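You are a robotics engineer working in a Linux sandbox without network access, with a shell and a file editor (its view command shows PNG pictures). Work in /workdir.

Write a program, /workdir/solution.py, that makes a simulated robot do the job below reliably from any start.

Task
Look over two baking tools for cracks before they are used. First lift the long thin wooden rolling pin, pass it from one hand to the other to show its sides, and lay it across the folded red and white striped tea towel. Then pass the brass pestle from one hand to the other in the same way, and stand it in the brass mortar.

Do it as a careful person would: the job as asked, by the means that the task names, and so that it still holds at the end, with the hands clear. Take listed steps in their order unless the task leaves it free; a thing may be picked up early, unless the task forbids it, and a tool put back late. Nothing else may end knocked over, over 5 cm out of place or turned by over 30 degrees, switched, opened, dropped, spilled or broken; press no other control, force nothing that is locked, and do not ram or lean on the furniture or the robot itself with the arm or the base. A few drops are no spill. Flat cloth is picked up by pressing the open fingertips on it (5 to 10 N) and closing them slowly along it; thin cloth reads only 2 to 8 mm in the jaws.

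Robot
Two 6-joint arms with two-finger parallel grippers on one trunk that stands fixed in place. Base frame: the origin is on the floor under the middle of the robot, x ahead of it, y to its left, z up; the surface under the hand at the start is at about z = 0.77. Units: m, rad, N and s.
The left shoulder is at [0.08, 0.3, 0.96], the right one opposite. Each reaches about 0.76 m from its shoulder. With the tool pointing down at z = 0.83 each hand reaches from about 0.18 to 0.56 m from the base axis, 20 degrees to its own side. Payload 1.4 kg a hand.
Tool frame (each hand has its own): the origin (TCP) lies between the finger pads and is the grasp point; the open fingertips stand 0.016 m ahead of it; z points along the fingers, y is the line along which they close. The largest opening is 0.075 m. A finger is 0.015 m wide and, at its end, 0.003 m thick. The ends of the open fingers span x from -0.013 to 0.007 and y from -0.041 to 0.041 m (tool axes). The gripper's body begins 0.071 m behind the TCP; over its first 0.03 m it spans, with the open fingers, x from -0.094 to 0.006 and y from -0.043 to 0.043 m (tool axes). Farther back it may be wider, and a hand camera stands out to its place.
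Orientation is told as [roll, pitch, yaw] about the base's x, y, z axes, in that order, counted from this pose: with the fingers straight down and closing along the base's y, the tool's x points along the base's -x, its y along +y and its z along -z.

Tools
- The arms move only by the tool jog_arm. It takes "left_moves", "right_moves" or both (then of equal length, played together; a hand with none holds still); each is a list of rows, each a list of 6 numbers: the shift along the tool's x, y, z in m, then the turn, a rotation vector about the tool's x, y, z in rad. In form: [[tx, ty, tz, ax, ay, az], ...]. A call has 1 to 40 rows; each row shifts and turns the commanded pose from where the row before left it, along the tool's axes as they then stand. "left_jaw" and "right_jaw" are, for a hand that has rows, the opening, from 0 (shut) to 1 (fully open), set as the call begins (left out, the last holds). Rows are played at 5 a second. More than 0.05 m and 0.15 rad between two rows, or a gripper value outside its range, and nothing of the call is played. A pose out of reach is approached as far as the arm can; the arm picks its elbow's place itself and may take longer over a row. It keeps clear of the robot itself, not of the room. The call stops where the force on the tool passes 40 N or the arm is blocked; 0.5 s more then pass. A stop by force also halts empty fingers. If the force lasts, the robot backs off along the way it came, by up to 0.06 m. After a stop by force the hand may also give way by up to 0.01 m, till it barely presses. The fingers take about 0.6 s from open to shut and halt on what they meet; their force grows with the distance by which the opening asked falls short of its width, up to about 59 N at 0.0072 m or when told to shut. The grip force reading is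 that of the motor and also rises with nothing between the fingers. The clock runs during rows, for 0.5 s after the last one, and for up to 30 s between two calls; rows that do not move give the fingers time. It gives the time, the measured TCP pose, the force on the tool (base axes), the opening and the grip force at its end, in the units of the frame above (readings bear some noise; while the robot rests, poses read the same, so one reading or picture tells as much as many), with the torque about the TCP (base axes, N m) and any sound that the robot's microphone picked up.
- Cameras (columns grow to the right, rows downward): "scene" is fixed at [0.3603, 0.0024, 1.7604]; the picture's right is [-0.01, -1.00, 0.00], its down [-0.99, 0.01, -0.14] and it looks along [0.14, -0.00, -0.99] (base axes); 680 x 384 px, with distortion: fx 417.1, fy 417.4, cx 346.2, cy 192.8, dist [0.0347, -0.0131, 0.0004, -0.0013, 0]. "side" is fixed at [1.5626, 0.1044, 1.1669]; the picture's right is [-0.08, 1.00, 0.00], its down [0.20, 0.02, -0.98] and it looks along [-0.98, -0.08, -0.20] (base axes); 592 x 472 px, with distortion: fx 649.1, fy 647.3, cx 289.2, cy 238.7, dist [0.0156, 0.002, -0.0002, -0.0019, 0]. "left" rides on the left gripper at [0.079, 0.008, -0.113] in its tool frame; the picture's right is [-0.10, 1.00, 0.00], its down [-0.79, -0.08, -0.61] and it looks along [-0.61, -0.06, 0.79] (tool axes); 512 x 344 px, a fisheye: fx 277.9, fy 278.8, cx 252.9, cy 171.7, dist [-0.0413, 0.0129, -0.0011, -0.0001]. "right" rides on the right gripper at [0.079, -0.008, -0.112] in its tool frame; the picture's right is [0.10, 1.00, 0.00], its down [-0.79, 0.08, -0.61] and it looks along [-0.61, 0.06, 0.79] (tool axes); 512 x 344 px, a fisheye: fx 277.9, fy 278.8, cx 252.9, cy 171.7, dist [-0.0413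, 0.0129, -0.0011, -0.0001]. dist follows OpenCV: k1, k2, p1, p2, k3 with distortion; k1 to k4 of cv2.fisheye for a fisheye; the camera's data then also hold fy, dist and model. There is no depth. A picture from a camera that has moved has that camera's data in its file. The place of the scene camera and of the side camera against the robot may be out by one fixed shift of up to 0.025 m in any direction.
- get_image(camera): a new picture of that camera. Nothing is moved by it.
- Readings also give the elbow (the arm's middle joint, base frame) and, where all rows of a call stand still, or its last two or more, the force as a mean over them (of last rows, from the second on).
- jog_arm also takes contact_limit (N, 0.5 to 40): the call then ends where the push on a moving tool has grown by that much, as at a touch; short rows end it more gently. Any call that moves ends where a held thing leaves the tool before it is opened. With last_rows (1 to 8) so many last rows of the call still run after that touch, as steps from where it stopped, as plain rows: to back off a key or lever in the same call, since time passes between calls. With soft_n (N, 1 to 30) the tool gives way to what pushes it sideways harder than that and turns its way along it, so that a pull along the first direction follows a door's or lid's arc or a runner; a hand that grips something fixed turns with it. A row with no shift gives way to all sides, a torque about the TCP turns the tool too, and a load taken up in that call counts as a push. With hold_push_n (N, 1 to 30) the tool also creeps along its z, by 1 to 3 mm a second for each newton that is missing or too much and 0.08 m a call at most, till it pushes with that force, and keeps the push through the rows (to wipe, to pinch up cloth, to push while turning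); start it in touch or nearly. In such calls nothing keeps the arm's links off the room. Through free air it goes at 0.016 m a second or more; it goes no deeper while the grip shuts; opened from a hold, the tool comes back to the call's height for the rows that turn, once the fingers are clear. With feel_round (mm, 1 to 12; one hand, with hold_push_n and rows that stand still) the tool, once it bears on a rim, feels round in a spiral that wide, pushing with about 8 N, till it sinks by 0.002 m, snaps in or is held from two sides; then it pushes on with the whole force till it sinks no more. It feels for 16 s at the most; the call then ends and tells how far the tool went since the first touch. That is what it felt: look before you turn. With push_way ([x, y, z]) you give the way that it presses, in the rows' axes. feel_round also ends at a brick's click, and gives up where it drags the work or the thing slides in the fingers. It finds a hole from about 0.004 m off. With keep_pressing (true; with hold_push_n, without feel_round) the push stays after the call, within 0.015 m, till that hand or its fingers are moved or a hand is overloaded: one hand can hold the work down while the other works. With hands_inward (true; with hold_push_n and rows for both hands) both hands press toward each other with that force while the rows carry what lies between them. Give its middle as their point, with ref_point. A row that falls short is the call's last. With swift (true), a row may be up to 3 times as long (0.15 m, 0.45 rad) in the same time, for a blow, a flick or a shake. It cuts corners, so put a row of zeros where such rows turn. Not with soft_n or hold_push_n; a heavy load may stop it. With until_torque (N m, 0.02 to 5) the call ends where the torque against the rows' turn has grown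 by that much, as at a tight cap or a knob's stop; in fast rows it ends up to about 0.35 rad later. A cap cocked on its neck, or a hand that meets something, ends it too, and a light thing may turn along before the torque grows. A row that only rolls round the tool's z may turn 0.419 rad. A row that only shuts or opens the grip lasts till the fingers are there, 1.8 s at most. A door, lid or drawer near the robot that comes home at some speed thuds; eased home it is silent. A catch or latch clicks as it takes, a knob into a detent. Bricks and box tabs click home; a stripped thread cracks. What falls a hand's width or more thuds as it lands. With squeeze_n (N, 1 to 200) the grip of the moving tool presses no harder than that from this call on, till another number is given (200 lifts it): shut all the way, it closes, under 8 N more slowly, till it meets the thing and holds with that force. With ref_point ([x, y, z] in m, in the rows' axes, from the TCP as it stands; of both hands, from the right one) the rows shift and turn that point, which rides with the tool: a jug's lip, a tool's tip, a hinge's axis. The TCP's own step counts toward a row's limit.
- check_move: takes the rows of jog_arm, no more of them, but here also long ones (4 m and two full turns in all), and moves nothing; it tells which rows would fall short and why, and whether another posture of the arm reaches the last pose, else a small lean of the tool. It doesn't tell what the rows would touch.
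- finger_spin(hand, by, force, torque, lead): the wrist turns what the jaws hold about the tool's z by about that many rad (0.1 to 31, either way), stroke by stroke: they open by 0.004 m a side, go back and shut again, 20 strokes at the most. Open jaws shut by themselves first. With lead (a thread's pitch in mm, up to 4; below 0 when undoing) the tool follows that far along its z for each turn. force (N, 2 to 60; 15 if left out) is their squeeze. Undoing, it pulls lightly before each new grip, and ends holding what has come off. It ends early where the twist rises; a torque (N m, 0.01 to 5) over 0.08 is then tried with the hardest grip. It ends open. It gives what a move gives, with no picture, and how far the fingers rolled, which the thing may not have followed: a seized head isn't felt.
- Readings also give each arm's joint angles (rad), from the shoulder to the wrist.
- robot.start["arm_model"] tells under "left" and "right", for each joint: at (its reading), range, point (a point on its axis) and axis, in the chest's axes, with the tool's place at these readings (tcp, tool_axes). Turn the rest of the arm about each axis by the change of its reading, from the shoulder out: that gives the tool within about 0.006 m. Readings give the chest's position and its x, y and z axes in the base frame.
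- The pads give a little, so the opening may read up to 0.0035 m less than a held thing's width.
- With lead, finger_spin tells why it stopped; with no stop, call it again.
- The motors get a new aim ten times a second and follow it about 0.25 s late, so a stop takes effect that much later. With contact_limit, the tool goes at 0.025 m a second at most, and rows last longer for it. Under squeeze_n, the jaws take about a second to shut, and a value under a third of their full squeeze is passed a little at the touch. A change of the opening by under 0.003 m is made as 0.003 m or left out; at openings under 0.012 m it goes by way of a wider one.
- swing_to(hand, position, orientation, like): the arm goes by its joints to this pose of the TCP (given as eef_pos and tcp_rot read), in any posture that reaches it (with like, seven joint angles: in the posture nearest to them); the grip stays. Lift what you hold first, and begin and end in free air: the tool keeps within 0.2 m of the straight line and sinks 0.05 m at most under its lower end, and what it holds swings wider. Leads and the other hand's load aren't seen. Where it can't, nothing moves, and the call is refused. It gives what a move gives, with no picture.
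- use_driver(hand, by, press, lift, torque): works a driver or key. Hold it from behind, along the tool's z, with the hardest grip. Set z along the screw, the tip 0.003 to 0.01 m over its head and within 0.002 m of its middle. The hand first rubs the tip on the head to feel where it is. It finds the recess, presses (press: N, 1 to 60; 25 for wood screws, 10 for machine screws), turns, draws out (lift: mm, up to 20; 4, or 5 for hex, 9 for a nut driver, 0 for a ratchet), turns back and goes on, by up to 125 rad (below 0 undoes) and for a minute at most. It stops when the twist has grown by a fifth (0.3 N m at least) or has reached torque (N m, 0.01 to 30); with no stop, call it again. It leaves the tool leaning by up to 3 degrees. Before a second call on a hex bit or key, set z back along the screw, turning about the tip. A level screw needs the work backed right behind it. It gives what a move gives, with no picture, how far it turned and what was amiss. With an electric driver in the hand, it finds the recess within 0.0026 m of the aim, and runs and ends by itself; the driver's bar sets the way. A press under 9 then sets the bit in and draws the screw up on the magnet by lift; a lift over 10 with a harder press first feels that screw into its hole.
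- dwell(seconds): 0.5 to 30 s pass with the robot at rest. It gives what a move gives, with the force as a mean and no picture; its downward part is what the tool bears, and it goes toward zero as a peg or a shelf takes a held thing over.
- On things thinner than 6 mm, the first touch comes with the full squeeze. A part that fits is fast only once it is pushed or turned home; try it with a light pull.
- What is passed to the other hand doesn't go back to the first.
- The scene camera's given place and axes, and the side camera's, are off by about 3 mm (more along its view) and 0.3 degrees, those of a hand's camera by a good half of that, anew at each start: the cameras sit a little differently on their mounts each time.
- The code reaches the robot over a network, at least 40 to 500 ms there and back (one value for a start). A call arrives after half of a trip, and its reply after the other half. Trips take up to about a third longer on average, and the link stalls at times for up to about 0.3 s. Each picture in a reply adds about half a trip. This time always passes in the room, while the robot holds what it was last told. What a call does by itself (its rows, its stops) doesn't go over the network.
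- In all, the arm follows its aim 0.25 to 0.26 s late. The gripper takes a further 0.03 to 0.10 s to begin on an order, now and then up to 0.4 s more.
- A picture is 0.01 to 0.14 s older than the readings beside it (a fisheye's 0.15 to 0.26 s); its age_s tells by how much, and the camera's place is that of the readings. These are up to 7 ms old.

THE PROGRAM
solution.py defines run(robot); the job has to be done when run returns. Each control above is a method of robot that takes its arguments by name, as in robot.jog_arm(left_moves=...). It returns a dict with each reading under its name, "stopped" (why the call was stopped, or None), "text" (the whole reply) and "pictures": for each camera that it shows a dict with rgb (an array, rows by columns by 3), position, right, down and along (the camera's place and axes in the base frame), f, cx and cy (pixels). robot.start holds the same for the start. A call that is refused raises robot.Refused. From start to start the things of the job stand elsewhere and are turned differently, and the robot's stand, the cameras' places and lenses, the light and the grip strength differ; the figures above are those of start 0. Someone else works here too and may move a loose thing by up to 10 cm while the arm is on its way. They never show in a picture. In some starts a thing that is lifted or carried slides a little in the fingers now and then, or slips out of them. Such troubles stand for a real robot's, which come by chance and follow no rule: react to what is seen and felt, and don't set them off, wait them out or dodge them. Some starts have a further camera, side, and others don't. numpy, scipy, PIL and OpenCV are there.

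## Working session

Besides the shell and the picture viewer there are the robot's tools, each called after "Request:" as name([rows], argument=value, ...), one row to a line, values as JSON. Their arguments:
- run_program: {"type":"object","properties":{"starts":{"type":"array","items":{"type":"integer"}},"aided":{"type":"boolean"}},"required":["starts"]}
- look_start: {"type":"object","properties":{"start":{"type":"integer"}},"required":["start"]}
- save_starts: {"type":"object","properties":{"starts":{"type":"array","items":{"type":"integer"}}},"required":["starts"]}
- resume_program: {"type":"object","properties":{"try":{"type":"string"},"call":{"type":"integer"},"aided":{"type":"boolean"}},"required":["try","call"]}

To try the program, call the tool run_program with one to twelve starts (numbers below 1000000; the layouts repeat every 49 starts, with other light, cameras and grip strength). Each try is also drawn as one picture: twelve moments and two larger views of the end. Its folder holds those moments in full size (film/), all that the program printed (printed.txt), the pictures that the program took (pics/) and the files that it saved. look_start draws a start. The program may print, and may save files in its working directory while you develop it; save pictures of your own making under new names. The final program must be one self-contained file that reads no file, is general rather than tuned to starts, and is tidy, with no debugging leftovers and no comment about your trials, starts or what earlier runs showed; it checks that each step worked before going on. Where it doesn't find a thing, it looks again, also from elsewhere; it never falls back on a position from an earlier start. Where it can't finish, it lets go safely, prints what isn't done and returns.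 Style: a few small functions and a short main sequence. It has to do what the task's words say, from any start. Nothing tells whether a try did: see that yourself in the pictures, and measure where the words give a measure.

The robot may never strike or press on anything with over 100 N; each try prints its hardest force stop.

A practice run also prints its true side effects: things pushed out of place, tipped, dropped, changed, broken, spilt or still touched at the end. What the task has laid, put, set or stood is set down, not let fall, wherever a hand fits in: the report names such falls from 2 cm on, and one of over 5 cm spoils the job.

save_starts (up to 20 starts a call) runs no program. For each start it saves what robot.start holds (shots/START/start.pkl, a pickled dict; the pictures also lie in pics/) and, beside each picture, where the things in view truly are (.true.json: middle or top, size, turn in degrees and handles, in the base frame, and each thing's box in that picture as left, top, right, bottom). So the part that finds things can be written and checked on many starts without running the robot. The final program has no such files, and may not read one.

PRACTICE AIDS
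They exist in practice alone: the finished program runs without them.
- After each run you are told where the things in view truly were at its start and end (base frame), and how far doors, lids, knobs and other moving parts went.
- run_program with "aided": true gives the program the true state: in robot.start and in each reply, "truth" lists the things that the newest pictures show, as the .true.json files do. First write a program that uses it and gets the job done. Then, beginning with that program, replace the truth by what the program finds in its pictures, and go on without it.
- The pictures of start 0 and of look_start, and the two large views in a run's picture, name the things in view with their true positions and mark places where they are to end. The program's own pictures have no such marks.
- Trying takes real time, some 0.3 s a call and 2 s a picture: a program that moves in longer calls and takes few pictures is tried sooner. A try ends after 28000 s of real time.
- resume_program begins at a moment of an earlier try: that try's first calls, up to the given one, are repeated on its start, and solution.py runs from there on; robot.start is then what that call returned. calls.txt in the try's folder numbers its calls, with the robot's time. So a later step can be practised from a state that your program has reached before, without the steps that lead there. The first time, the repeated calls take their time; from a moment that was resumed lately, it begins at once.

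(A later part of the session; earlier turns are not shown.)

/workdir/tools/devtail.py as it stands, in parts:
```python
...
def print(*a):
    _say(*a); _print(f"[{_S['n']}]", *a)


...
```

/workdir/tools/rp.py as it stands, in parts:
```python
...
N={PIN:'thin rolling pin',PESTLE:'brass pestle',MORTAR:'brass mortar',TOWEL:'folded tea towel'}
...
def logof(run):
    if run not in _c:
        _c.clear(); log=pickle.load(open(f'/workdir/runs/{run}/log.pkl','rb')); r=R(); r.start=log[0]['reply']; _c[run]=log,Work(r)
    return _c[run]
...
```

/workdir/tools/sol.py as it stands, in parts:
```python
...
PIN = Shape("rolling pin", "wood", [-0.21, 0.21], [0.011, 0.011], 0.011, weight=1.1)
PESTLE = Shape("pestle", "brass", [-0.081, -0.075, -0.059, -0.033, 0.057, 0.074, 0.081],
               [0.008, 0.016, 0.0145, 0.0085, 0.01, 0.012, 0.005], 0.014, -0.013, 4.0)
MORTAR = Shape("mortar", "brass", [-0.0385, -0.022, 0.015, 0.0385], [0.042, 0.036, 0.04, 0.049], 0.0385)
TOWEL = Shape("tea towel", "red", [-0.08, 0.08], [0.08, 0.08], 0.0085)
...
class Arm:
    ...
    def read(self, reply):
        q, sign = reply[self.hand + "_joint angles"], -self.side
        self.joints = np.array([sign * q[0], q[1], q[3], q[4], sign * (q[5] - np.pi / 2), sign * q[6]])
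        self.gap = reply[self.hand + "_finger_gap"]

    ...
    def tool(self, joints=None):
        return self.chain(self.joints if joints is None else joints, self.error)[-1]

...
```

View /workdir/start0/pics/000_scene.png

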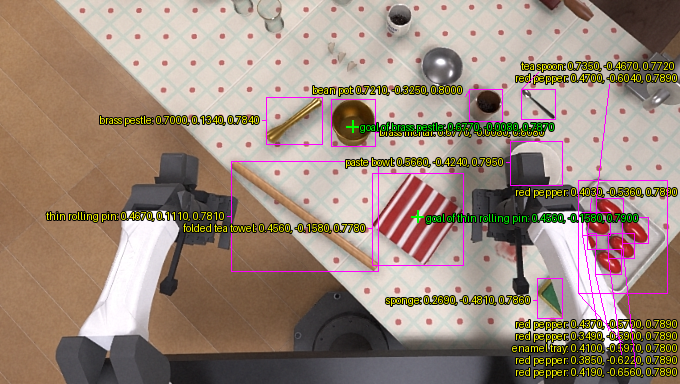

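```bash
cd /workdir && for s in 34 21 4 6; do echo == $s; head -60 runs/010_start$s/dev.txt | cut -c1-220; done
```

```text
== 34
[  0   0.0] register none
[  0   0.0] register [ -6.8 -15.5   2.1][-1.5 -3.4  2.4]
[  0   0.0] plan_route left to[300. 400. 970.] worst0.7
[  1   3.1] plan_route right to[ 290. -420.  974.] worst0.6
[  3   5.6] register none
[  4   5.6] register [ 0.9 -0.1  1.2][ 0.4 -0.   0.3]
[  5   5.6] fit rol m0.75
[  5   5.6] find mor[ 634 -127  808] err[ 0.   0.  -0.5] tilt0 | tea[ 448 -363  778]h70 s0.0 err[-6.4 -1.4  0.5] tilt0 | rol[559  55 782]h38 s-0.1 err[-1.7 -0.9  0.5] tilt0 | pes[695 -20 784]h-52 s-0.0 err[ 0.2 -1.3 -0.3
[  5   5.6] plan_take left 19.7
[  5   5.6] plan_goal right 1032.5 st98 ln-5.0 w-1 off[-0.  0.  0.]
[  5   5.6] plan_take right 24.5
[  5   5.6] plan_goal left 1079.1 st132 ln31.5 w-1 off[0. 0. 0.]
[  5   5.6] plan_take left 19.7
[  5   5.6] plan_route left to[590. 120. 878.] worst0.0
[  7  17.2] register [-5.8 -5.9  2.4][-3.   0.8  1.3]
[  8  17.2] check_place 1.6 rol[559  55 780]h39 s-0.2 err[-2.1 -0.4 -0.9] tilt0
[  8  17.2] plan_take left 19.2
[  9  20.7] slide left miss[-0.7  1.1  1.1][-0.   0.4  0.1] F[-3.6  1.1  0.6]
[ 13  26.3] slide left miss[ 2.8 -0.9  3.6][-0.2 -0.8  0. ] F[ 5.7 -2.   4.3]
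[ 14  28.5] clasp left gap21.0 st68 ln21.5 w1 off[ 5.  -0.  12.6] rol[558  56 780]h39 s-0.2 err[-1.7 -0.6 -1.1] tilt1
[ 15  31.9] slide left miss[ 0.3  0.3 -2.4][0.4 0.5 0.3] F[ 1.1 -1.2 -2.9]
[ 15  31.9] plan_goal right 1032.5 st98 ln-5.0 w-1 off[-0.  0.  0.]
[ 15  31.9] plan_route left to[ 527. -130.  942.] worst0.0
[ 16  40.0] plan_route right to[ 419. -266.  971.] worst0.0
[ 18  42.2] register [ 2.6 -1.5 -4.6][ 1.4 -0.2  0.3]
[ 19  42.2] register [ 1.1  0.6 -0.7][-0.4 -0.1 -0.1]
[ 20  42.2] fit rol m0.88
[ 20  42.2] check_grip left gap21.0 st-70 ln21.5 w-1 off[ 3.9  1.2 10. ] rol[ 492 -190  919]h-131 s-14.6 err[-0.7  0.4  1.2] tilt72
[ 21  48.0] slide right miss[-0.7 -0.  -4.4][-0.2  0.6  0. ] F[ 0.2 -0.6  0.1]
[ 22  49.8] slide right miss[-1.4 -1.3 -0.6][-0.1  0.4 -0. ] F[0.3 0.3 2.6]
[ 23  52.1] clasp right gap21.0 st100 ln-5.5 w-1 off[ 0.2 -0.  -1.7] rol[ 491 -189  919]h-131 s-14.6 err[-0.5  0.1  1.2] tilt72
[ 25  56.5] slide left miss[-0.5  0.5 -6.1][ 0.6  0.5 -0.3] F[ 3.  -3.2 -3.4]
[ 25  56.5] plan_route left to[295. 389. 970.] worst0.0
[ 26  61.3] plan_goal right 1031.4 st100 ln-5.5 w-1 off[ 0.2 -0.  -1.7]
[ 26  61.3] Trouble: the place is out of the right hand's reach
[ 26  61.3] plan_route left to[295. 389. 970.] worst0.0
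[ 28  63.4] register none
[ 29  63.4] register [-1.5 -1.  -0.1][-0.2  0.  -0.1]
[ 30  63.4] find mor[ 634 -128  808] err[ 0.3 -0.6  0.4] tilt0 | tea[ 450 -360  778]h70 s0.0 err[-3.9  1.1  0.5] tilt0 | pes[695 -20 783]h-52 s0.0 err[-0.1 -1.  -1. ] tilt91
[ 30  63.4] plan_goal right 1031.0 st100 ln-5.5 w-1 off[ 0.2 -0.  -1.7]
[ 30  63.4] Trouble: the place is out of the right hand's reach
[ 30  63.4] plan_route left to[295. 389. 970.] worst0.0
[ 32  69.4] register none
[ 33  69.4] register [-0.4 -0.2 -0.2][-0.1 -0.  -0. ]
[ 34  69.4] find mor[ 634 -128  808] err[ 0.1 -0.7  0.4] tilt0 | tea[ 450 -360  778]h70 s0.0 err[-3.9  1.1  0.5] tilt0 | pes[695 -20 783]h-52 s0.0 err[-0.4 -0.7 -1. ] tilt91
[ 34  69.4] plan_goal right 1031.0 st100 ln-5.5 w-1 off[ 0.2 -0.  -1.7]
[ 34  69.4] Trouble: the place is out of the right hand's reach
[ 34  69.4] plan_route left to[295. 389. 970.] worst0.0
[ 36  74.7] register none
[ 37  74.7] register [ 0.  -0.1 -0.1][-0.1 -0.  -0. ]
[ 38  74.7] find mor[ 634 -128  808] err[ 0.2 -0.6  0.4] tilt0 | tea[ 450 -360  778]h70 s0.0 err[-3.9  1.1  0.5] tilt0 | pes[694 -20 783]h-52 s0.0 err[-0.4 -0.7 -1.1] tilt91
[ 38  74.7] plan_goal right 1031.0 st100 ln-5.5 w-1 off[ 0.2 -0.  -1.7]
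[ 38  74.7] Trouble: the place is out of the right hand's reach
[ 38  74.7] plan_route left to[295. 389. 970.] worst0.0
[ 40  80.4] register none
[ 41  80.4] register [-0.2 -0.1 -0.1][-0.1 -0.   0. ]
[ 42  80.4] find mor[ 634 -128  808] err[ 0.3 -0.5  0.4] tilt0 | tea[ 450 -360  778]h70 s0.0 err[-3.9  1.1  0.5] tilt0 | pes[695 -20 783]h-52 s0.0 err[-0.1 -1.1 -1. ] tilt91
[ 42  80.4] plan_goal right 1031.0 st100 ln-5.5 w-1 off[ 0.2 -0.  -1.7]
[ 42  80.4] Trouble: the place is out of the right hand's reach
[ 42  80.4] plan_route left to[295. 389. 970.] worst0.0
== 21
[  0   0.0] register [ -6.3 -10.7   1.6][-1.  -0.1  1.6]
[  0   0.0] register [ -8.2 -11.3   2.7][-0.   0.8 -0.9]
[  0   0.0] plan_route left to[294. 389. 972.] worst0.5
[  1   3.0] plan_route right to[ 291. -409.  971.] worst0.6
[  3   5.1] register [-0.9 -0.3 -1.5][-0.4 -0.1 -0.1]
[  4   5.1] register [ 0.1 -0.1 -1.7][0.8 0.1 0. ]
[  5   5.1] find mor[705 114 808] err[ 0.   0.  -0.2] tilt0 | NO tea towel | rol[452  89 781]h90 s0.1 err[ 0.4 -1.   0. ] tilt9 | pes[548 229 784]h-7 s-0.2 err[ 3.5 -0.7 -0.4] tilt91
[  5   5.1] plan_route left to[517.  67. 867.] worst0.0
[  7  15.1] register [-0.9  1.2 -3. ][ 1.   0.1 -0.1]
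[  8  15.1] find tea[ 610 -163  778]h15 s0.0 err[-8.4  4.8  0.5] tilt0
[  8  15.1] plan_route left to[292. 390. 970.] worst0.0
[  9  19.6] plan_take left 3.9
[  9  19.6] plan_goal right 1161.2 st139 ln31.1 w-1 off[ 0.  0. -0.]
[  9  19.6] plan_take right 4.3
[  9  19.6] plan_goal left 1173.0 st138 ln31.5 w-1 off[0. 0. 0.]
[  9  19.6] plan_take left 3.9
[  9  19.6] plan_route left to[449. 103. 877.] worst0.0
[ 11  23.9] register [2.1 2.7 0.3][ 0.3 -0.2  0.7]
[ 12  23.9] check_place 4.6 rol[452  93 780]h90 s0.1 err[ 0.6  3.5 -0.7] tilt9
[ 12  23.9] plan_take left 3.5
[ 13  27.1] slide left miss[-0.4 -0.3  2.3][ 0.1 -0.2  0. ] F[-7.4  2.9 -0.1]
[ 17  32.0] slide left miss[ 4.5 -2.2  0.2][-0.2 -0.8  0.4] F[-7.3  4.2  4.9]
[ 18  33.9] clasp left gap21.1 st-1 ln18.5 w-1 off[ 2.2 -0.   6.5] rol[457  93 780]h91 s0.1 err[-1.   3.6 -0.7] tilt10
[ 19  37.2] slide left miss[-0.4 -0.5 -2. ][ 0.2  0.1 -0.2] F[-0.5 -0.8 -3. ]
[ 19  37.2] plan_goal right 1161.2 st139 ln31.1 w-1 off[ 0.  0. -0.]
[ 19  37.2] plan_route left to[527.  48. 908.] worst0.9
[ 20  45.5] plan_route right to[ 429. -106.  933.] worst0.0
[ 22  48.4] register [-1.6 -2.4 -0.9][ 0.3  0.1 -0.4]
[ 23  48.4] register [ 1.6 -2.9 -4.2][-0.8 -0.3 -0.2]
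[ 24  48.4] fit rol m0.87
[ 24  48.4] check_grip left gap21.0 st3 ln18.7 w-1 off[ 3.6  1.3 10.6] rol[530  47 892]h-137 s-0.9 err[ 1.5 -0.1 -2. ] tilt25
[ 25  52.6] slide right miss[1.3 0.8 4.5][ 0.3 -0.8  0.2] F[ 0.7 -1.1  0.5]
[ 26  54.2] slide right miss[-1.7 -0.3  0.2][-0.   0.1  0. ] F[ 0.  -1.1  2.1]
[ 27  56.2] clasp right gap21.1 st140 ln31.2 w-1 off[0. 0. 0.] rol[529  47 892]h-137 s-1.0 err[ 0.6  0.5 -2.3] tilt25
[ 29  60.5] slide left miss[ 0.7  1.1 -1.9][0.2 0.3 0.2] F[ 0.6 -1.1 -0.1]
[ 29  60.5] plan_route left to[293. 389. 970.] worst0.0
[ 30  63.7] plan_goal right 1157.8 st140 ln31.2 w-1 off[0. 0. 0.]
[ 30  63.7] plan_route right to[ 418. -256.  870.] worst0.0
[ 32  71.3] slide right miss[1.2 4.3 0.3][ 1.1 -0.2  0.4] F[ 2.1 -0.6 -0.3]
[ 34  74.6] slide right miss[0.2 2.4 0.7][ 0.8 -0.2  0.4] F[ 0.  -1.3  1.7]
[ 35  76.0] touch_down miss[1.  2.  5.7] F[-1.8 -0.9  7.9] right gap21.1 st140 ln31.2 w-1 off[0. 0. 0.] rol[ 471 -113  789]h-107 s-1.1 err[-0.2 -1.4  3.3] tilt80
[ 37  80.7] slide right miss[ 1.2 -2.   0. ][-0.3 -0.  -0.2] F[ 0.3  1.4 -1.1]
[ 37  80.7] plan_route left to[293. 389. 970.] worst0.0
[ 38  81.7] plan_route right to[ 291. -411.  968.] worst0.0
[ 40  84.0] register [-0.2  0.6  0.1][-0.5 -0.6  0.3]
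[ 41  84.0] register [0.6 1.6 1.2][ 0.8 -0.6  0.1]
[ 42  84.0] find mor[705 114 808] err[-0.2  0.  -0.2] tilt0 | NO tea towel | rol[ 472 -108  781]h73 s0.1 err[ 0.8  2.9 -0.4] tilt82 | pes[547 229 784]h-8 s-0.1 err[ 2.3 -0.5  0. ] tilt91
[ 42  84.0] plan_route left to[517.  67. 867.] worst0.0
[ 44  93.8] register [-1.5  0.7 -0.8][ 0.6  0.1 -0.2]
[ 45  93.8] find tea[ 608 -163  778]h15 s0.0 err[-10.9   4.8   0.5] tilt0
[ 45  93.8] plan_route left to[292. 390. 970.] worst0.0
[ 46  98.3] plan_take right 10.0
[ 46  98.3] plan_take right 10.0
[ 46  98.3] plan_route right to[ 427. -176.  872.] worst0.0
[ 48 101.5] register [ 1.3 -3.   0.7][-0.6 -0.1 -0.3]
[ 49 101.5] check_place 1.1 rol[ 472 -108  779]h73 s-0.1 err[ 0.9  2.9 -1.5] tilt82
[ 49 101.5] plan_take right 9.9
[ 50 104.1] slide right miss[ 0.9 -0.9  2.2][-0.  -0.1 -0. ] F[ 1.7 -0.4  0.6]
[ 54 109.1] slide right miss[1.8 0.9 2.5][0.1 0.2 0. ] F[-5.  -2.9  6.5]
[ 55 111.1] clasp right gap21.0 st-46 ln34.2 w1 off[5.9 0.  8.7] rol[ 472 -108  779]h73 s-0.1 err[ 2.1  2.1 -1.6] tilt81
== 4
[  0   0.0] register [  2.3 -13.4  -3.2][0.8 1.1 1.8]
[  0   0.0] register [ -1.  -13.9   6.5][-1.3 -1.4  2.2]
[  0   0.0] plan_route left to[302. 385. 966.] worst1.1
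[  1   2.7] plan_route right to[ 297. -415.  976.] worst0.3
[  3   4.8] register [ 0.  -4.5 -1.7][-0.2 -0.1 -0.1]
[  4   4.8] register none
[  5   4.8] find mor[536 195 807] err[ 0.   0.  -0.5] tilt0 | NO tea towel | rol[479  23 781]h48 s-0.1 err[-0.9 -1.8 -0.3] tilt0 | pes[433 121 783]h38 s-0.2 err[ 1.3  0.2 -0.8] tilt91
[  5   4.8] plan_route left to[516.  65. 867.] worst0.2
[  7  14.6] register [-0.8  1.2 -0.3][ 0.6 -0.1  0.1]
[  8  14.6] find tea[645 -80 778]h5 s0.0 err[-15.    4.6   0.5] tilt0
[  8  14.6] plan_route left to[300. 382. 965.] worst0.1
[  9  19.0] plan_take left 4.2
[  9  19.0] plan_goal right 1132.0 st136 ln30.3 w-1 off[0. 0. 0.]
[  9  19.0] plan_take right 4.3
[  9  19.0] plan_goal left 1137.9 st126 ln30.0 w-1 off[0. 0. 0.]
[  9  19.0] plan_take left 4.2
[  9  19.0] plan_route left to[471.  27. 877.] worst0.2
[ 11  24.5] register [-3.8 -1.8 -1.1][ 0.8 -0.3  0.2]
[ 12  24.5] check_place 1.0 rol[479  22 782]h47 s-0.4 err[-1.2 -2.1  0.6] tilt0
[ 12  24.5] plan_take left 3.3
[ 13  27.8] slide left miss[-0.4  0.2  3.5][-0.4 -0.3  0.2] F[-4.9  3.  -0.8]
[ 17  32.9] slide left miss[-2.7  2.2 -2.6][ 0.4  0.6 -0. ] F[-4.4  1.8 -0.9]
[ 18  35.0] clasp left gap20.9 st1 ln14.9 w-1 off[1.2 0.  4.7] rol[476  25 782]h47 s-0.4 err[-1.2 -2.4 -0.2] tilt1
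[ 19  38.1] slide left miss[ 0.6  0.  -1.6][ 0.4  0.2 -0. ] F[-2.7  2.5 -3.5]
[ 19  38.1] plan_goal right 1132.0 st136 ln30.3 w-1 off[0. 0. 0.]
[ 19  38.1] plan_route left to[468.  18. 908.] worst0.4
[ 20  45.2] plan_route right to[ 394. -144.  933.] worst0.0
[ 22  47.8] register [-0.7  0.1 -0.1][ 0.5 -0.1  0.1]
[ 23  47.8] register [ 3.6 -7.2 -4.7][-0.2 -0.5  0.2]
[ 24  47.8] fit rol m0.90
[ 24  47.8] check_grip left gap20.9 st4 ln14.8 w1 off[ 1.3 -1.   4.9] rol[471  24 905]h-131 s-2.5 err[ 2.3  1.2 -1.1] tilt11
[ 25  51.8] slide right miss[-3.3 -0.6 -4.6][-0.4  0.5  0.4] F[ 5.6 -1.2 -0.8]
[ 28  55.7] slide right miss[-0.7  0.4  1.4][ 0.1 -0.2 -0.1] F[ 2.9  0.  -1.8]
[ 29  57.7] clasp right gap21.1 st136 ln29.9 w-1 off[-0.1  0.  -0.1] rol[470  23 907]h-131 s-2.8 err[1.  1.  2.5] tilt11
[ 31  61.9] slide left miss[ 0.6 -1.4 -2.4][ 0.2  0.2 -0.1] F[ 1.4  1.  -1.8]
[ 31  61.9] plan_route left to[301. 383. 964.] worst0.9
[ 32  66.0] plan_goal right 1129.2 st136 ln29.9 w-1 off[-0.1  0.  -0.1]
[ 32  66.0] plan_route right to[ 348. -169.  867.] worst0.1
[ 34  72.3] slide right miss[-2.7 -1.1 -1.5][-0.1  0.5  0. ] F[-2.9 -0.5 -0.3]
[ 36  75.7] slide right miss[1.6 0.6 0. ][ 0.4 -0.4  0.2] F[-3.3 -1.5  1.5]
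[ 37  77.1] touch_down miss[ 2.3  1.1 -2. ] F[-1.  -0.6  4. ] right gap21.1 st136 ln29.9 w-1 off[-0.1  0.  -0.1] rol[465 -84 780]h-133 s-0.5 err[ 6.6 -3.  -0.9] tilt63
[ 39  81.5] slide right miss[1.3 0.8 1.3][-0.2 -0.3 -0.2] F[ 2.   0.7 -1.8]
[ 39  81.5] plan_route left to[301. 383. 964.] worst0.0
[ 40  82.6] plan_route right to[ 299. -422.  973.] worst0.0
[ 42  84.9] register [ 0.5 -1.7  0.4][-0.4 -0.7 -0. ]
[ 43  84.9] register none
[ 44  84.9] find mor[536 196 807] err[-0.1  0.2 -0.7] tilt0 | NO tea towel | rol[457 -84 779]h47 s0.3 err[-0.7 -3.1 -1.7] tilt63 | pes[433 120 783]h38 s-0.1 err[ 1.4  0.  -1.3] tilt91
[ 44  84.9] plan_route left to[517.  66. 867.] worst0.2
[ 46  94.6] register [0.8 1.9 0.4][ 0.6 -0.  -0. ]
[ 47  94.6] find tea[648 -80 778]h5 s0.0 err[-12.5   4.6   0.5] tilt0
[ 47  94.6] plan_route left to[300. 382. 965.] worst0.1
[ 48  99.1] plan_take right 4.4
[ 48  99.1] plan_take right 4.4
[ 48  99.1] plan_route right to[442. -98. 875.] worst0.0
[ 50 102.7] register [-4.2  0.5  0.8][-0.   0.3  0.1]
[ 51 102.7] check_place 2.2 rol[458 -82 779]h47 s0.1 err[ 0.2 -1.2 -2.5] tilt63
[ 51 102.7] plan_take right 4.0
[ 52 105.7] slide right miss[-0.7 -0.6  2.5][0.  0.1 0.1] F[-3.1 -0.8  0.8]
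[ 53 107.6] !!  None
[ 53 107.6] Trouble: stopped in row 6 (right hand): the force on the tool passed its limit at 40 N (the readings are from after the stop); the commanded pose is now the measured one
== 6
[  0   0.0] register [13.   3.8  2.7][-0.3  3.9  2.1]
[  0   0.0] register [17.8  6.8  2.7][-1.8 -6.9  3.6]
[  0   0.0] plan_route left to[314. 397. 970.] worst0.1
[  1   2.9] plan_route right to[ 313. -406.  978.] worst0.2
[  3   4.9] register none
[  4   4.9] register [0.4 1.  0.7][ 0.2 -0.1  0. ]
[  5   4.9] find mor[787 -33 808] err[ 0.   0.  -0.4] tilt0 | tea[ 473 -263  778]h65 s0.0 err[-5.2 -6.7  0.5] tilt0 | rol[549 -43 781]h122 s0.2 err[0.4 0.6 0.2] tilt0 | pes[713  66 784]h-53 s-0.0 err[ 2.5 -5.  -0.1] tilt
[  5   4.9] plan_take left 4.3
[  5   4.9] plan_goal right 14.6 st118 ln13.9 w-1 off[ 0.  0. -0.]
[  5   4.9] plan_take right 6.5
[  5   4.9] plan_goal left 15.2 st117 ln25.0 w-1 off[0. 0. 0.]
[  5   4.9] plan_take left 4.3
[  5   4.9] plan_route left to[534. -24. 876.] worst0.0
[  7  16.0] register [-5.9  6.4 -3.3][0.8 0.2 0.5]
[  8  16.0] check_place 1.6 rol[548 -42 781]h122 s0.3 err[-0.4  1.9 -0.4] tilt0
[  8  16.0] plan_take left 3.5
[  9  18.6] slide left miss[-1.9 -2.1 -1.6][-0. -0. -0.] F[-5.   3.4 -0.2]
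[ 13  23.4] slide left miss[ 1.9 -1.5  1.4][-0.3 -0.3  0. ] F[ 4.3 -3.4  3.1]
[ 14  25.4] clasp left gap21.1 st8 ln23.4 w-1 off[2.8 0.  6.5] rol[547 -43 781]h122 s0.3 err[-1.1  0.8 -0.4] tilt1
[ 15  28.6] slide left miss[-1.6  0.9 -3.5][0.  0.3 0.1] F[-0.4 -1.1 -2.1]
[ 15  28.6] plan_goal right 14.6 st118 ln13.9 w-1 off[ 0.  0. -0.]
[ 15  28.6] plan_route left to[ 424. -190.  906.] worst0.0
[ 16  35.2] plan_route right to[ 323. -305.  909.] worst0.0
[ 18  37.2] register [ 5.1  3.4 -6.5][0.4 0.1 0. ]
[ 19  37.2] register [-0.3 -2.  -0. ][-0.2 -0.5 -0. ]
[ 20  37.2] fit rol m0.89
[ 20  37.2] check_grip left gap21.1 st-11 ln23.1 w1 off[3.8 1.3 8.8] rol[ 426 -192  881]h-143 s-16.5 err[ 6.9 -1.5  0.3] tilt42
[ 21  40.9] slide right miss[-1.8 -0.4 -1.2][-0.2  0.  -0.1] F[ 0.6 -1.4  0.8]
[ 22  42.5] slide right miss[-0.9  0.3 -2.8][-0.1  0.3  0.2] F[-0.4 -0.6  1.6]
[ 23  44.5] clasp right gap20.8 st119 ln13.3 w-1 off[-1.2  0.  -5. ] rol[ 426 -193  882]h-143 s-16.4 err[ 8.  -1.7  1.4] tilt42
[ 25  48.8] slide left miss[-1.9  1.6 -4.2][0.1 0.3 0.3] F[ 1.4 -3.8 -0.1]
[ 25  48.8] plan_route left to[311. 398. 962.] worst0.0
[ 26  53.6] plan_goal right 15.1 st119 ln13.3 w-1 off[-1.2  0.  -5. ]
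[ 26  53.6] plan_goal right 15.1 st119 ln13.3 w-1 off[-1.2  0.  -5. ]
[ 26  53.6] plan_route right to[ 354. -210.  882.] worst0.0
[ 27  59.3] plan_route left to[ 484. -107.  916.] worst0.0
[ 29  63.6] register [ 0.1 -2.1  0.2][-0.5 -0.  -0.3]
[ 30  63.6] register [-4.   1.4  1.8][-0.1 -0.6  0.3]
[ 31  63.6] fit rol m0.87
[ 31  63.6] check_grip right gap20.8 st117 ln13.1 w-1 off[-0.3 -1.6 -1.2] rol[ 461 -260  886]h156 s-0.4 err[ 5.1 -2.7 -0.2] tilt66
[ 31  63.6] find tea[ 480 -243  778]h65 s0.0 err[ 2.3 13.3  0.5] tilt0
[ 31  63.6] check_place 21.4 tea[ 480 -243  778]h65 s0.0 err[ 2.3 13.3  0.5] tilt0
[ 31  63.6] plan_goal right 14.0 st117 ln13.1 w-1 off[-0.3 -1.6 -1.2]
[ 31  63.6] plan_route right to[ 382. -231.  878.] worst0.2
[ 32  68.3] plan_route left to[ 485. -112.  914.] worst0.0
[ 34  69.6] register [-1.   0.8 -0.5][-0.1 -0.1  0.2]
[ 35  69.6] register [-0.4  1.8 -0.4][ 0.1 -0.2  0.2]
[ 36  69.6] fit rol m0.85
[ 36  69.6] check_grip right gap20.8 st119 ln13.3 w-1 off[-0.3 -1.4 -1.3] rol[ 489 -279  875]h156 s0.6 err[ 6.5 -3.8 -0.7] tilt66
[ 36  69.6] find tea[ 480 -245  778]h70 s0.0 err[ 2.3 10.8  0.5] tilt0
[ 36  69.6] check_place 2.5 tea[ 480 -245  778]h70 s0.0 err[ 2.3 10.8  0.5] tilt0
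[ 36  69.6] plan_goal right 14.0 st119 ln13.3 w-1 off[-0.3 -1.4 -1.3]
[ 37  74.4] slide right miss[-2.8  2.5 -4. ][-0.1  0.3 -0.2] F[ 3.8  2.2 -0.7]
[ 38  76.4] slide right miss[-1.5 -0.4 -0.8][0.  0.3 0.1] F[ 0.1 -1.3  0.7]
[ 39  77.8] touch_down miss[ 0.1 -0.6 -2.6] F[-0.8 -0.8  2. ] right gap20.8 st119 ln13.3 w-1 off[-0.3 -1.4 -1.3] rol[ 479 -245  795]h160 s0.2 err[ 7.7 -1.6 -2. ] tilt66
[ 40  77.8] register [-2.2 -2.5  1.9][-0.2 -0.2 -0.1]
[ 41  77.8] register [-0.8  0.8 -0.2][ 0.1 -0.2  0.2]
[ 42  77.8] find NO tea towel
[ 42  77.8] Trouble: the tea towel is no longer to be seen
[ 43  82.0] slide right miss[0.9 1.4 2. ][ 0.1 -0.1 -0.2] F[-0.2  0.1 -1.9]
```

```bash
cd /workdir && head -60 runs/010_start7/dev.txt | cut -c1-200; cat > /tmp/a.py <<'E'
import sys; sys.path.insert(0,'/workdir/tools')
from rp import *
log,w=logof('010_start7')
for e in log[1:]:
    if e['n']>45: break
    r=e['reply']; t=r.get('truth') or []
    t={x['name']:x for x in (t['things'] if isinstance(t,dict) else t)}
    p=t.get(N[PIN])
    o=f"{e['n']} {e['kind']} t{r['time']:.1f} "
    if e['kind']=='jog':
        for a,er in zip(w.arms,e['err']):
            a.read(r); a.error=er
            if p: o+=f" {a.hand[0]} gap{a.gap*1000:.1f} F{r[a.hand+'_gripper_force']:.0f} {a.tool()[1].T@(np.array(p['centre'])-a.tool()[0])*1000}"
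    if p: o+=f" | {p['centre']} yaw{p['yaw']} ft{p['foot_top_z']}"
    print(o)
print(p)
E
python /tmp/a.py
```

```text
[  0   0.0] register [-10.1 -14.9  -1.5][-0.8  0.1 -0.9]
[  0   0.0] register [-11.   -9.6  -0.3][-0.7 -4.7 -2.9]
[  0   0.0] plan_route left to[292. 386. 968.] worst0.8
[  1   3.0] plan_route right to[ 282. -415.  973.] worst0.7
[  3   5.6] register [-1.8 -3.3 -0.9][-0.2 -0.4  0.1]
[  4   5.6] register [ 3.6 -1.7  1.8][0.9 0.  0.4]
[  5   5.6] find mor[564 208 808] err[0.  0.  0.1] tilt0 | tea[ 515 -188  778]h25 s0.0 err[-14.6   0.6   0.5] tilt0 | rol[383 132 781]h0 s0.3 err[-2.7  0.5 -0.5] tilt0 | pes[440 227 784]h-7 s-0.1 err[
[  5   5.6] plan_take left 4.2
[  5   5.6] plan_goal right 14.3 st115 ln16.3 w-1 off[0. 0. 0.]
[  5   5.6] plan_take right 4.7
[  5   5.6] plan_goal left 16.6 st124 ln19.2 w-1 off[0. 0. 0.]
[  5   5.6] plan_take left 4.2
[  5   5.6] plan_route left to[370. 134. 877.] worst0.0
[  7  18.1] register [ 1.8  4.1 -0.5][ 1.  -0.1  0. ]
[  8  18.1] check_place 0.8 rol[383 132 780]h0 s0.3 err[-2.7  0.5 -1.2] tilt0
[  8  18.1] plan_take left 3.7
[  9  22.5] slide left miss[-0.2 -1.   1.3][-0.2 -0.1  0. ] F[-0.3  0.   0.2]
[ 11  26.1] slide left miss[-2.1  0.8  0.9][0.1 0.4 0.1] F[-4.9  1.6  3.7]
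[ 12  28.3] clasp left gap20.9 st-1 ln17.6 w1 off[2.5 0.  7.9] rol[383 132 780]h0 s0.3 err[-2.7 -0.8 -1.2] tilt0
[ 13  32.0] slide left miss[1.6 0.1 1. ][ 0.1 -0.   0.3] F[-4.   0.7 -1.8]
[ 13  32.0] plan_goal right 14.3 st115 ln16.3 w-1 off[0. 0. 0.]
[ 13  32.0] plan_route left to[ 423. -194.  900.] worst0.2
[ 14  41.0] plan_route right to[ 331. -309.  934.] worst0.0
[ 16  43.2] register [-1.2  3.5 -9. ][ 1.2  0.1 -0.2]
[ 17  43.2] register [-0.7 -1.9 -1.6][-0.6 -0.1  0.1]
[ 18  43.2] fit rol m0.88
[ 18  43.2] check_grip left gap20.9 st-5 ln18.2 w1 off[ 1.6 -0.7  4.9] rol[ 420 -196  886]h-141 s-9.8 err[ 4.6  4.1 -0.3] tilt62
[ 19  49.3] slide right miss[-2.9  0.8 -3.1][0.  0.5 0.1] F[ 3.9 -2.2 -1.7]
[ 20  51.4] slide right miss[-0.8  0.6 -1.6][0.1 0.4 0.1] F[ 2.2 -0.7  1.7]
[ 21  53.6] clasp right gap21.2 st116 ln16.1 w-1 off[-0.5  0.  -1.8] rol[ 420 -196  885]h-141 s-9.8 err[ 5.4  4.3 -0.4] tilt61
[ 23  58.5] slide left miss[-0.4  1.1 -5.2][0.2 0.5 0.4] F[ 1.4 -3.  -1.9]
[ 23  58.5] plan_route left to[292. 386. 965.] worst0.0
[ 24  63.5] plan_goal right 14.3 st116 ln16.1 w-1 off[-0.5  0.  -1.8]
[ 24  63.5] plan_goal right 14.3 st116 ln16.1 w-1 off[-0.5  0.  -1.8]
[ 24  63.5] plan_route right to[ 400. -245.  885.] worst0.0
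[ 25  67.6] plan_route left to[451. -67. 929.] worst0.0
[ 27  71.7] register [-2.7  0.1 -0.2][-0.3  0.  -0.2]
[ 28  71.7] register [-4.8  0.4  3. ][ 0.1 -0.8  0.2]
[ 29  71.7] fit rol m0.61
[ 29  71.7] check_grip right gap21.2 st118 ln24.1 w-1 off[ -7.1   7.8 -17.4] rol[ 499 -176  889]h-149 s7.9 err[ 4.2 22.1 37.3] tilt83
[ 29  71.7] find tea[ 523 -180  778]h25 s0.0 err[-7.1  8.1  0.5] tilt0
[ 29  71.7] check_place 10.6 tea[ 523 -180  778]h25 s0.0 err[-7.1  8.1  0.5] tilt0
[ 29  71.7] plan_goal right 1020.8 st118 ln24.1 w-1 off[ -7.1   7.8 -17.4]
[ 29  71.7] Trouble: the place is out of the right hand's reach
[ 29  71.7] plan_route left to[289. 386. 965.] worst0.0
[ 31  80.8] register [ 1.  -3.1  2.7][-0.6 -1.1  0.3]
[ 32  80.8] register [-0.7 -0.  -0.2][-0.1 -0.1 -0.1]
[ 33  80.8] find mor[564 208 808] err[ 0.2  0.  -0.4] tilt0 | tea[ 523 -185  778]h20 s0.0 err[-7.1  3.1  0.5] tilt0 | pes[440 227 784]h-7 s-0.2 err[ 3.7 -0.6 -0.1] tilt91
[ 33  80.8] plan_goal right 1020.8 st118 ln24.1 w-1 off[ -7.1   7.8 -17.4]
[ 33  80.8] Trouble: the place is out of the right hand's reach
[ 33  80.8] plan_route left to[290. 384. 967.] worst0.0
[ 35  88.3] register [-0.5 -0.7  0.6][-0.  -0.4  0.2]
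[ 36  88.3] register [-0.7  0.2 -0. ][-0.1 -0.1 -0. ]
[ 37  88.3] find mor[564 208 808] err[ 0.2  0.  -0.4] tilt0 | tea[ 523 -185  778]h20 s0.0 err[-7.1  3.1  0.5] tilt0 | pes[440 227 784]h-7 s-0.2 err[ 3.6 -0.6 -0. ] tilt91
[ 37  88.3] plan_goal right 1020.8 st118 ln24.1 w-1 off[ -7.1   7.8 -17.4]
[ 37  88.3] Trouble: the place is out of the right hand's reach
[ 37  88.3] plan_route left to[290. 384. 967.] worst0.0
[ 39  95.2] register [-0.1 -0.8  0.4][-0.  -0.3  0.1]
[ 40  95.2] register [-0.6 -0.  -0. ][-0.1 -0.  -0.1]
[ 41  95.2] find mor[564 208 808] err[ 0.2  0.1 -0.5] tilt0 | tea[ 523 -185  778]h20 s0.0 err[-7.1  3.1  0.5] tilt0 | pes[440 227 784]h-7 s-0.2 err[ 3.7 -0.6 -0.1] tilt91
1 jog t3.0  l gap75.1 F0 [-115.1 -151.5  263.1] r gap75.1 F0 [ 14.3 455.5 100.3] | [0.399, 0.144, 0.781] yaw0.0 ft[0.77, 0.792]
2 jog t5.6  l gap75.1 F0 [-115.1 -151.5  263.1] r gap75.1 F0 [-243.6  459.1  306.7] | [0.399, 0.144, 0.781] yaw0.0 ft[0.77, 0.792]Traceback (most recent call last):
  File "/tmp/a.py", line 9, in <module>
    o=f"{e['n']} {e['kind']} t{r['time']:.1f} "
                               ~^^^^^^^^
KeyError: 'time'
```

```bash
cd /workdir && sed -i "s/t{r\['time'\]:.1f}/t{r.get('time',0):.1f}/" /tmp/a.py && python /tmp/a.py | sed -n 11,48p | cut -c1-170; cat runs/010_start7/printed.txt | head -20; ls runs/010_start7
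```

```text
11 jog t26.1  l gap49.9 F0 [-17.4  10.6  12.7] r gap75.1 F0 [-239.1  457.5  315.1] | [0.399, 0.144, 0.781] yaw0.0 ft[0.77, 0.792]
12 jog t28.3  l gap20.9 F54 [-14.4  12.8  12.3] r gap75.1 F0 [-239.5  458.4  315.2] | [0.399, 0.145, 0.781] yaw0.0 ft[0.77, 0.792]
13 jog t32.0  l gap20.9 F55 [-13.8  11.4  11.9] r gap75.1 F0 [-319.   419.8  247.1] | [0.449, 0.133, 0.88] yaw0.0 ft[0.869, 0.891]
14 jog t41.0  l gap20.9 F55 [  8.7 -11.1   4.1] r gap75.1 F0 [-169.7  143.1  179.3] | [0.429, -0.188, 0.886] yaw-141.0 ft[0.836, 0.936]
15 jog t43.2  l gap20.9 F55 [  8.7 -11.1   4.1] r gap49.9 F0 [-116.     1.3  115. ] | [0.429, -0.188, 0.886] yaw-141.0 ft[0.836, 0.936]
16 pic t0.0  | [0.429, -0.188, 0.886] yaw-141.0 ft[0.836, 0.936]
17 pic t0.0  | [0.429, -0.188, 0.886] yaw-141.0 ft[0.836, 0.936]
18 pic t0.0  | [0.429, -0.188, 0.886] yaw-141.0 ft[0.835, 0.936]
19 jog t49.3  l gap20.9 F55 [ 8.  -2.9  3.2] r gap49.9 F0 [-124.6   -1.6   94.8] | [0.429, -0.188, 0.885] yaw-141.0 ft[0.835, 0.935]
20 jog t51.4  l gap20.9 F55 [ 7.2 -2.6  2.9] r gap49.9 F0 [-121.5    0.2   35.6] | [0.428, -0.188, 0.885] yaw-141.0 ft[0.835, 0.935]
21 jog t53.6  l gap20.9 F55 [ 7.2 -2.6  2.9] r gap21.2 F55 [-121.7    0.5   35.2] | [0.428, -0.188, 0.885] yaw-142.0 ft[0.835, 0.934]
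22 jog t55.8  l gap49.9 F0 [ 6.6 -8.2  3.4] r gap21.2 F55 [-122.7    0.4   34.8] | [0.428, -0.188, 0.884] yaw-142.0 ft[0.835, 0.933]
23 jog t58.5  l gap49.9 F0 [12.1 -8.2 82.2] r gap21.2 F55 [-122.3   -0.    35.7] | [0.428, -0.188, 0.883] yaw-142.0 ft[0.835, 0.932]
24 jog t63.5  l gap75.1 F0 [-335.1 -423.8  252.3] r gap21.2 F55 [-122.2    0.4   35.1] | [0.427, -0.188, 0.883] yaw-142.0 ft[0.835, 0.931]
25 jog t67.6  l gap75.1 F0 [-382.7 -380.2  309.5] r gap21.2 F55 [-106.6    4.9   66.4] | [0.507, -0.186, 0.852] yaw-154.0 ft[0.768, 0.935]
26 jog t71.7  l gap75.1 F0 [-59.5   2.9 141.9] r gap21.2 F55 [-106.     4.8   67.3] | [0.508, -0.186, 0.852] yaw-154.0 ft[0.768, 0.935]
27 pic t0.0  | [0.508, -0.186, 0.852] yaw-154.0 ft[0.768, 0.935]
28 pic t0.0  | [0.508, -0.186, 0.852] yaw-154.0 ft[0.768, 0.935]
29 pic t0.0  | [0.508, -0.186, 0.852] yaw-154.0 ft[0.768, 0.936]
30 jog t80.8  l gap75.1 F0 [-389.7 -378.4  307.1] r gap21.2 F55 [-107.5    3.1   66.7] | [0.508, -0.186, 0.852] yaw-154.0 ft[0.768, 0.936]
31 pic t0.0  | [0.508, -0.186, 0.852] yaw-154.0 ft[0.768, 0.936]
32 pic t0.0  | [0.508, -0.186, 0.852] yaw-154.0 ft[0.768, 0.936]
33 pic t0.0  | [0.508, -0.186, 0.852] yaw-154.0 ft[0.768, 0.936]
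34 jog t88.3  l gap75.1 F0 [-381.1 -376.8  314.7] r gap21.2 F55 [-106.9    4.3   67.3] | [0.508, -0.186, 0.852] yaw-154.0 ft[0.768, 0.936]
35 pic t0.0  | [0.508, -0.186, 0.852] yaw-154.0 ft[0.768, 0.936]
36 pic t0.0  | [0.508, -0.186, 0.852] yaw-154.0 ft[0.768, 0.936]
37 pic t0.0  | [0.508, -0.186, 0.852] yaw-154.0 ft[0.768, 0.936]
38 jog t95.2  l gap75.1 F0 [-381.2 -375.9  315. ] r gap21.2 F55 [-107.     3.9   68.2] | [0.509, -0.185, 0.852] yaw-154.0 ft[0.768, 0.936]
39 pic t0.0  | [0.509, -0.185, 0.852] yaw-154.0 ft[0.768, 0.936]
40 pic t0.0  | [0.509, -0.185, 0.852] yaw-154.0 ft[0.768, 0.936]
41 pic t0.0  | [0.509, -0.185, 0.852] yaw-154.0 ft[0.768, 0.936]
42 jog t102.1  l gap75.1 F0 [-381.8 -375.2  315.1] r gap21.2 F55 [-107.1    3.9   68.2] | [0.509, -0.185, 0.852] yaw-154.0 ft[0.768, 0.936]
43 pic t0.0  | [0.509, -0.185, 0.852] yaw-154.0 ft[0.768, 0.936]
44 pic t0.0  | [0.509, -0.185, 0.852] yaw-154.0 ft[0.768, 0.936]
45 pic t0.0  | [0.509, -0.185, 0.852] yaw-154.0 ft[0.768, 0.936]
{'name': 'thin rolling pin', 'centre': [0.509, -0.185, 0.852], 'size': [0.42, 0.022, 0.022], 'yaw': -154.0, 'tilt': 83, 'foot_top_z': [0.768, 0.936]}
[29] Trouble: the place is out of the right hand's reach
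[33] Trouble: the place is out of the right hand's reach
[37] Trouble: the place is out of the right hand's reach
[41] Trouble: the place is out of the right hand's reach
[45] Trouble: the place is out of the right hand's reach
[49] Trouble: the place is out of the right hand's reach
[53] Trouble: the place is out of the right hand's reach
[57] Trouble: the place is out of the right hand's reach
[61] Trouble: the place is out of the right hand's reach
[65] Trouble: the place is out of the right hand's reach
[69] Trouble: the place is out of the right hand's reach
[73] Trouble: the place is out of the right hand's reach
[73] Trouble: the place is out of the right hand's reach
[77] Not done: the rolling pin has not been passed over and put in its place.
[77] Not done: the pestle has not been passed over and put in its place.
calls 77 time 158.2 cpu 63
calls.txt
dev.txt
film
film.png
log.pkl
pics
printed.txt
solution.py
```

```bash
cd /workdir && sed -n 58,80p runs/010_start4/dev.txt | cut -c1-200; cat > /tmp/a.py <<'E'
import sys; sys.path.insert(0,'/workdir/tools')
from rp import *
log,w=logof(sys.argv[1]); sh={'pin':PIN,'pes':PESTLE,'mor':MORTAR,'tow':TOWEL}[sys.argv[2]]
for e in log[1:]:
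    if not int(sys.argv[3])<=e['n']<=int(sys.argv[4]) or e['kind']!='jog': continue
    r=e['reply']; t=r.get('truth') or []
    t={x['name']:x for x in (t['things'] if isinstance(t,dict) else t)}
    p=t.get(N[sh])
    o=f"{e['n']} t{r.get('time',0):.1f} "
    for a,er in zip(w.arms,e['err']):
        a.read(r); a.error=er
        if a.hand+'_moves' in e['args']:
            o+=f" {a.hand[0]} rows{len(e['args'][a.hand+'_moves'])} at{a.tool()[0]*1000} gap{a.gap*1000:.1f} F{np.array(r[a.hand+'_force'])}"
    if p: o+=f" | {p['centre']} yaw{p['yaw']} t{p['tilt']} ft{p['foot_top_z']}"
    print(o)
E
cp /tmp/a.py tools/tr.py; python tools/tr.py 010_start4 pin 48 66
```

```text
[ 52 105.7] slide right miss[-0.7 -0.6  2.5][0.  0.1 0.1] F[-3.1 -0.8  0.8]
[ 53 107.6] !!  None
[ 53 107.6] Trouble: stopped in row 6 (right hand): the force on the tool passed its limit at 40 N (the readings are from after the stop); the commanded pose is now the measured one
[ 53 107.6] plan_route left to[300. 382. 965.] worst0.0
[ 54 108.7] plan_route right to[ 296. -419.  973.] worst1.7
[ 56 111.8] register [ 0.8 -1.   0.2][-0.4 -0.4  0.1]
[ 57 111.8] register [-10.    8.8   5.8][-0.1 -0.5 -1.5]
[ 58 111.8] find mor[536 196 808] err[-0.1  0.3 -0.3] tilt0 | NO tea towel | rol[ 481 -105  782]h48 s-0.1 err[ 0.2 -0.6  0.5] tilt99 | pes[433 121 783]h38 s-0.2 err[ 1.3  0.2 -0.7] tilt91
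[ 58 111.8] plan_route left to[517.  64. 867.] worst0.2
[ 60 122.3] register [0.3 2.  0.4][ 0.5 -0.1  0.1]
[ 61 122.3] find tea[648 -80 778]h5 s0.0 err[-12.5   4.6   0.5] tilt0
[ 61 122.3] plan_route left to[300. 382. 964.] worst0.2
[ 62 126.7] plan_take right 4.4
[ 62 126.7] plan_take right 4.4
[ 62 126.7] plan_route right to[ 453. -133.  876.] worst0.0
[ 64 130.2] register [-1.6 -2.2 -1.7][-0.2 -0.1  0.4]
[ 65 130.2] check_place 1.3 rol[ 481 -105  780]h47 s-0.3 err[ 0.2 -0.5 -0.8] tilt99
[ 65 130.2] plan_take right 4.1
[ 66 133.3] slide right miss[-1.1  0.4 -2.4][-0.1  0.3  0.1] F[-2.1 -2.2 -0.3]
[ 70 138.4] slide right miss[-0.3 -0.5  3.6][-0.  -0.  -0.1] F[-7.4 -5.2 10.1]
[ 71 140.4] clasp right gap21.1 st-16 ln26.6 w1 off[4.7 0.  9.3] rol[ 477 -101  780]h48 s-0.3 err[-0.  -1.7 -0.9] tilt96
[ 72 144.1] slide right miss[ 0.   0.4 -2.1][-0.3  0.5  0.2] F[ 0.7 -0.7 -3.3]
[ 72 144.1] plan_goal right 1186.3 st-16 ln26.6 w1 off[4.7 0.  9.3]
48 t99.1  l rows12 at[298.  380.6 963.3] gap74.9 F[ 0.8 -1.9 -0.6] | [0.458, -0.066, 0.781] yaw-133.0 t63 ft[0.766, 0.796]
49 t102.7  r rows11 at[442.4 -96.7 876.8] gap50.0 F[-4.1 -2.  -1.3] | [0.458, -0.066, 0.781] yaw-133.0 t63 ft[0.766, 0.796]
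52 t105.7  r rows2 at[441.  -98.7 876.9] gap50.0 F[-3.1 -0.8  0.8] | [0.458, -0.066, 0.781] yaw-133.0 t63 ft[0.766, 0.796]
53 t107.6  r rows6 at[453.9 -88.4 793.4] gap50.0 F[0.2 0.5 0.6] | [0.458, -0.066, 0.781] yaw-133.0 t63 ft[0.766, 0.796]
54 t108.7  l rows2 at[299.8 381.2 963.6] gap74.9 F[-2.6 -2.2 -1.8] | [0.458, -0.066, 0.781] yaw-133.0 t63 ft[0.766, 0.796]
55 t111.8  r rows12 at[ 295.1 -421.4  970.1] gap75.0 F[ 3.7 -2.   0.9] | [0.481, -0.09, 0.781] yaw-133.0 t99 ft[0.768, 0.794]
59 t122.3  l rows12 at[516.8  61.5 866.6] gap74.9 F[-5.1  3.7  0.6] | [0.481, -0.09, 0.781] yaw-133.0 t99 ft[0.768, 0.794]
62 t126.7  l rows12 at[302.7 380.4 962.4] gap74.9 F[ 1.7 -1.   0.6] | [0.481, -0.09, 0.781] yaw-133.0 t99 ft[0.768, 0.794]
63 t130.2  r rows11 at[ 452.1 -129.7  873.3] gap50.0 F[-4.1 -2.  -0.4] | [0.481, -0.09, 0.781] yaw-133.0 t99 ft[0.768, 0.794]
66 t133.3  r rows2 at[ 451.3 -131.3  872.4] gap50.0 F[-2.1 -2.2 -0.3] | [0.481, -0.09, 0.781] yaw-133.0 t99 ft[0.768, 0.794]
```

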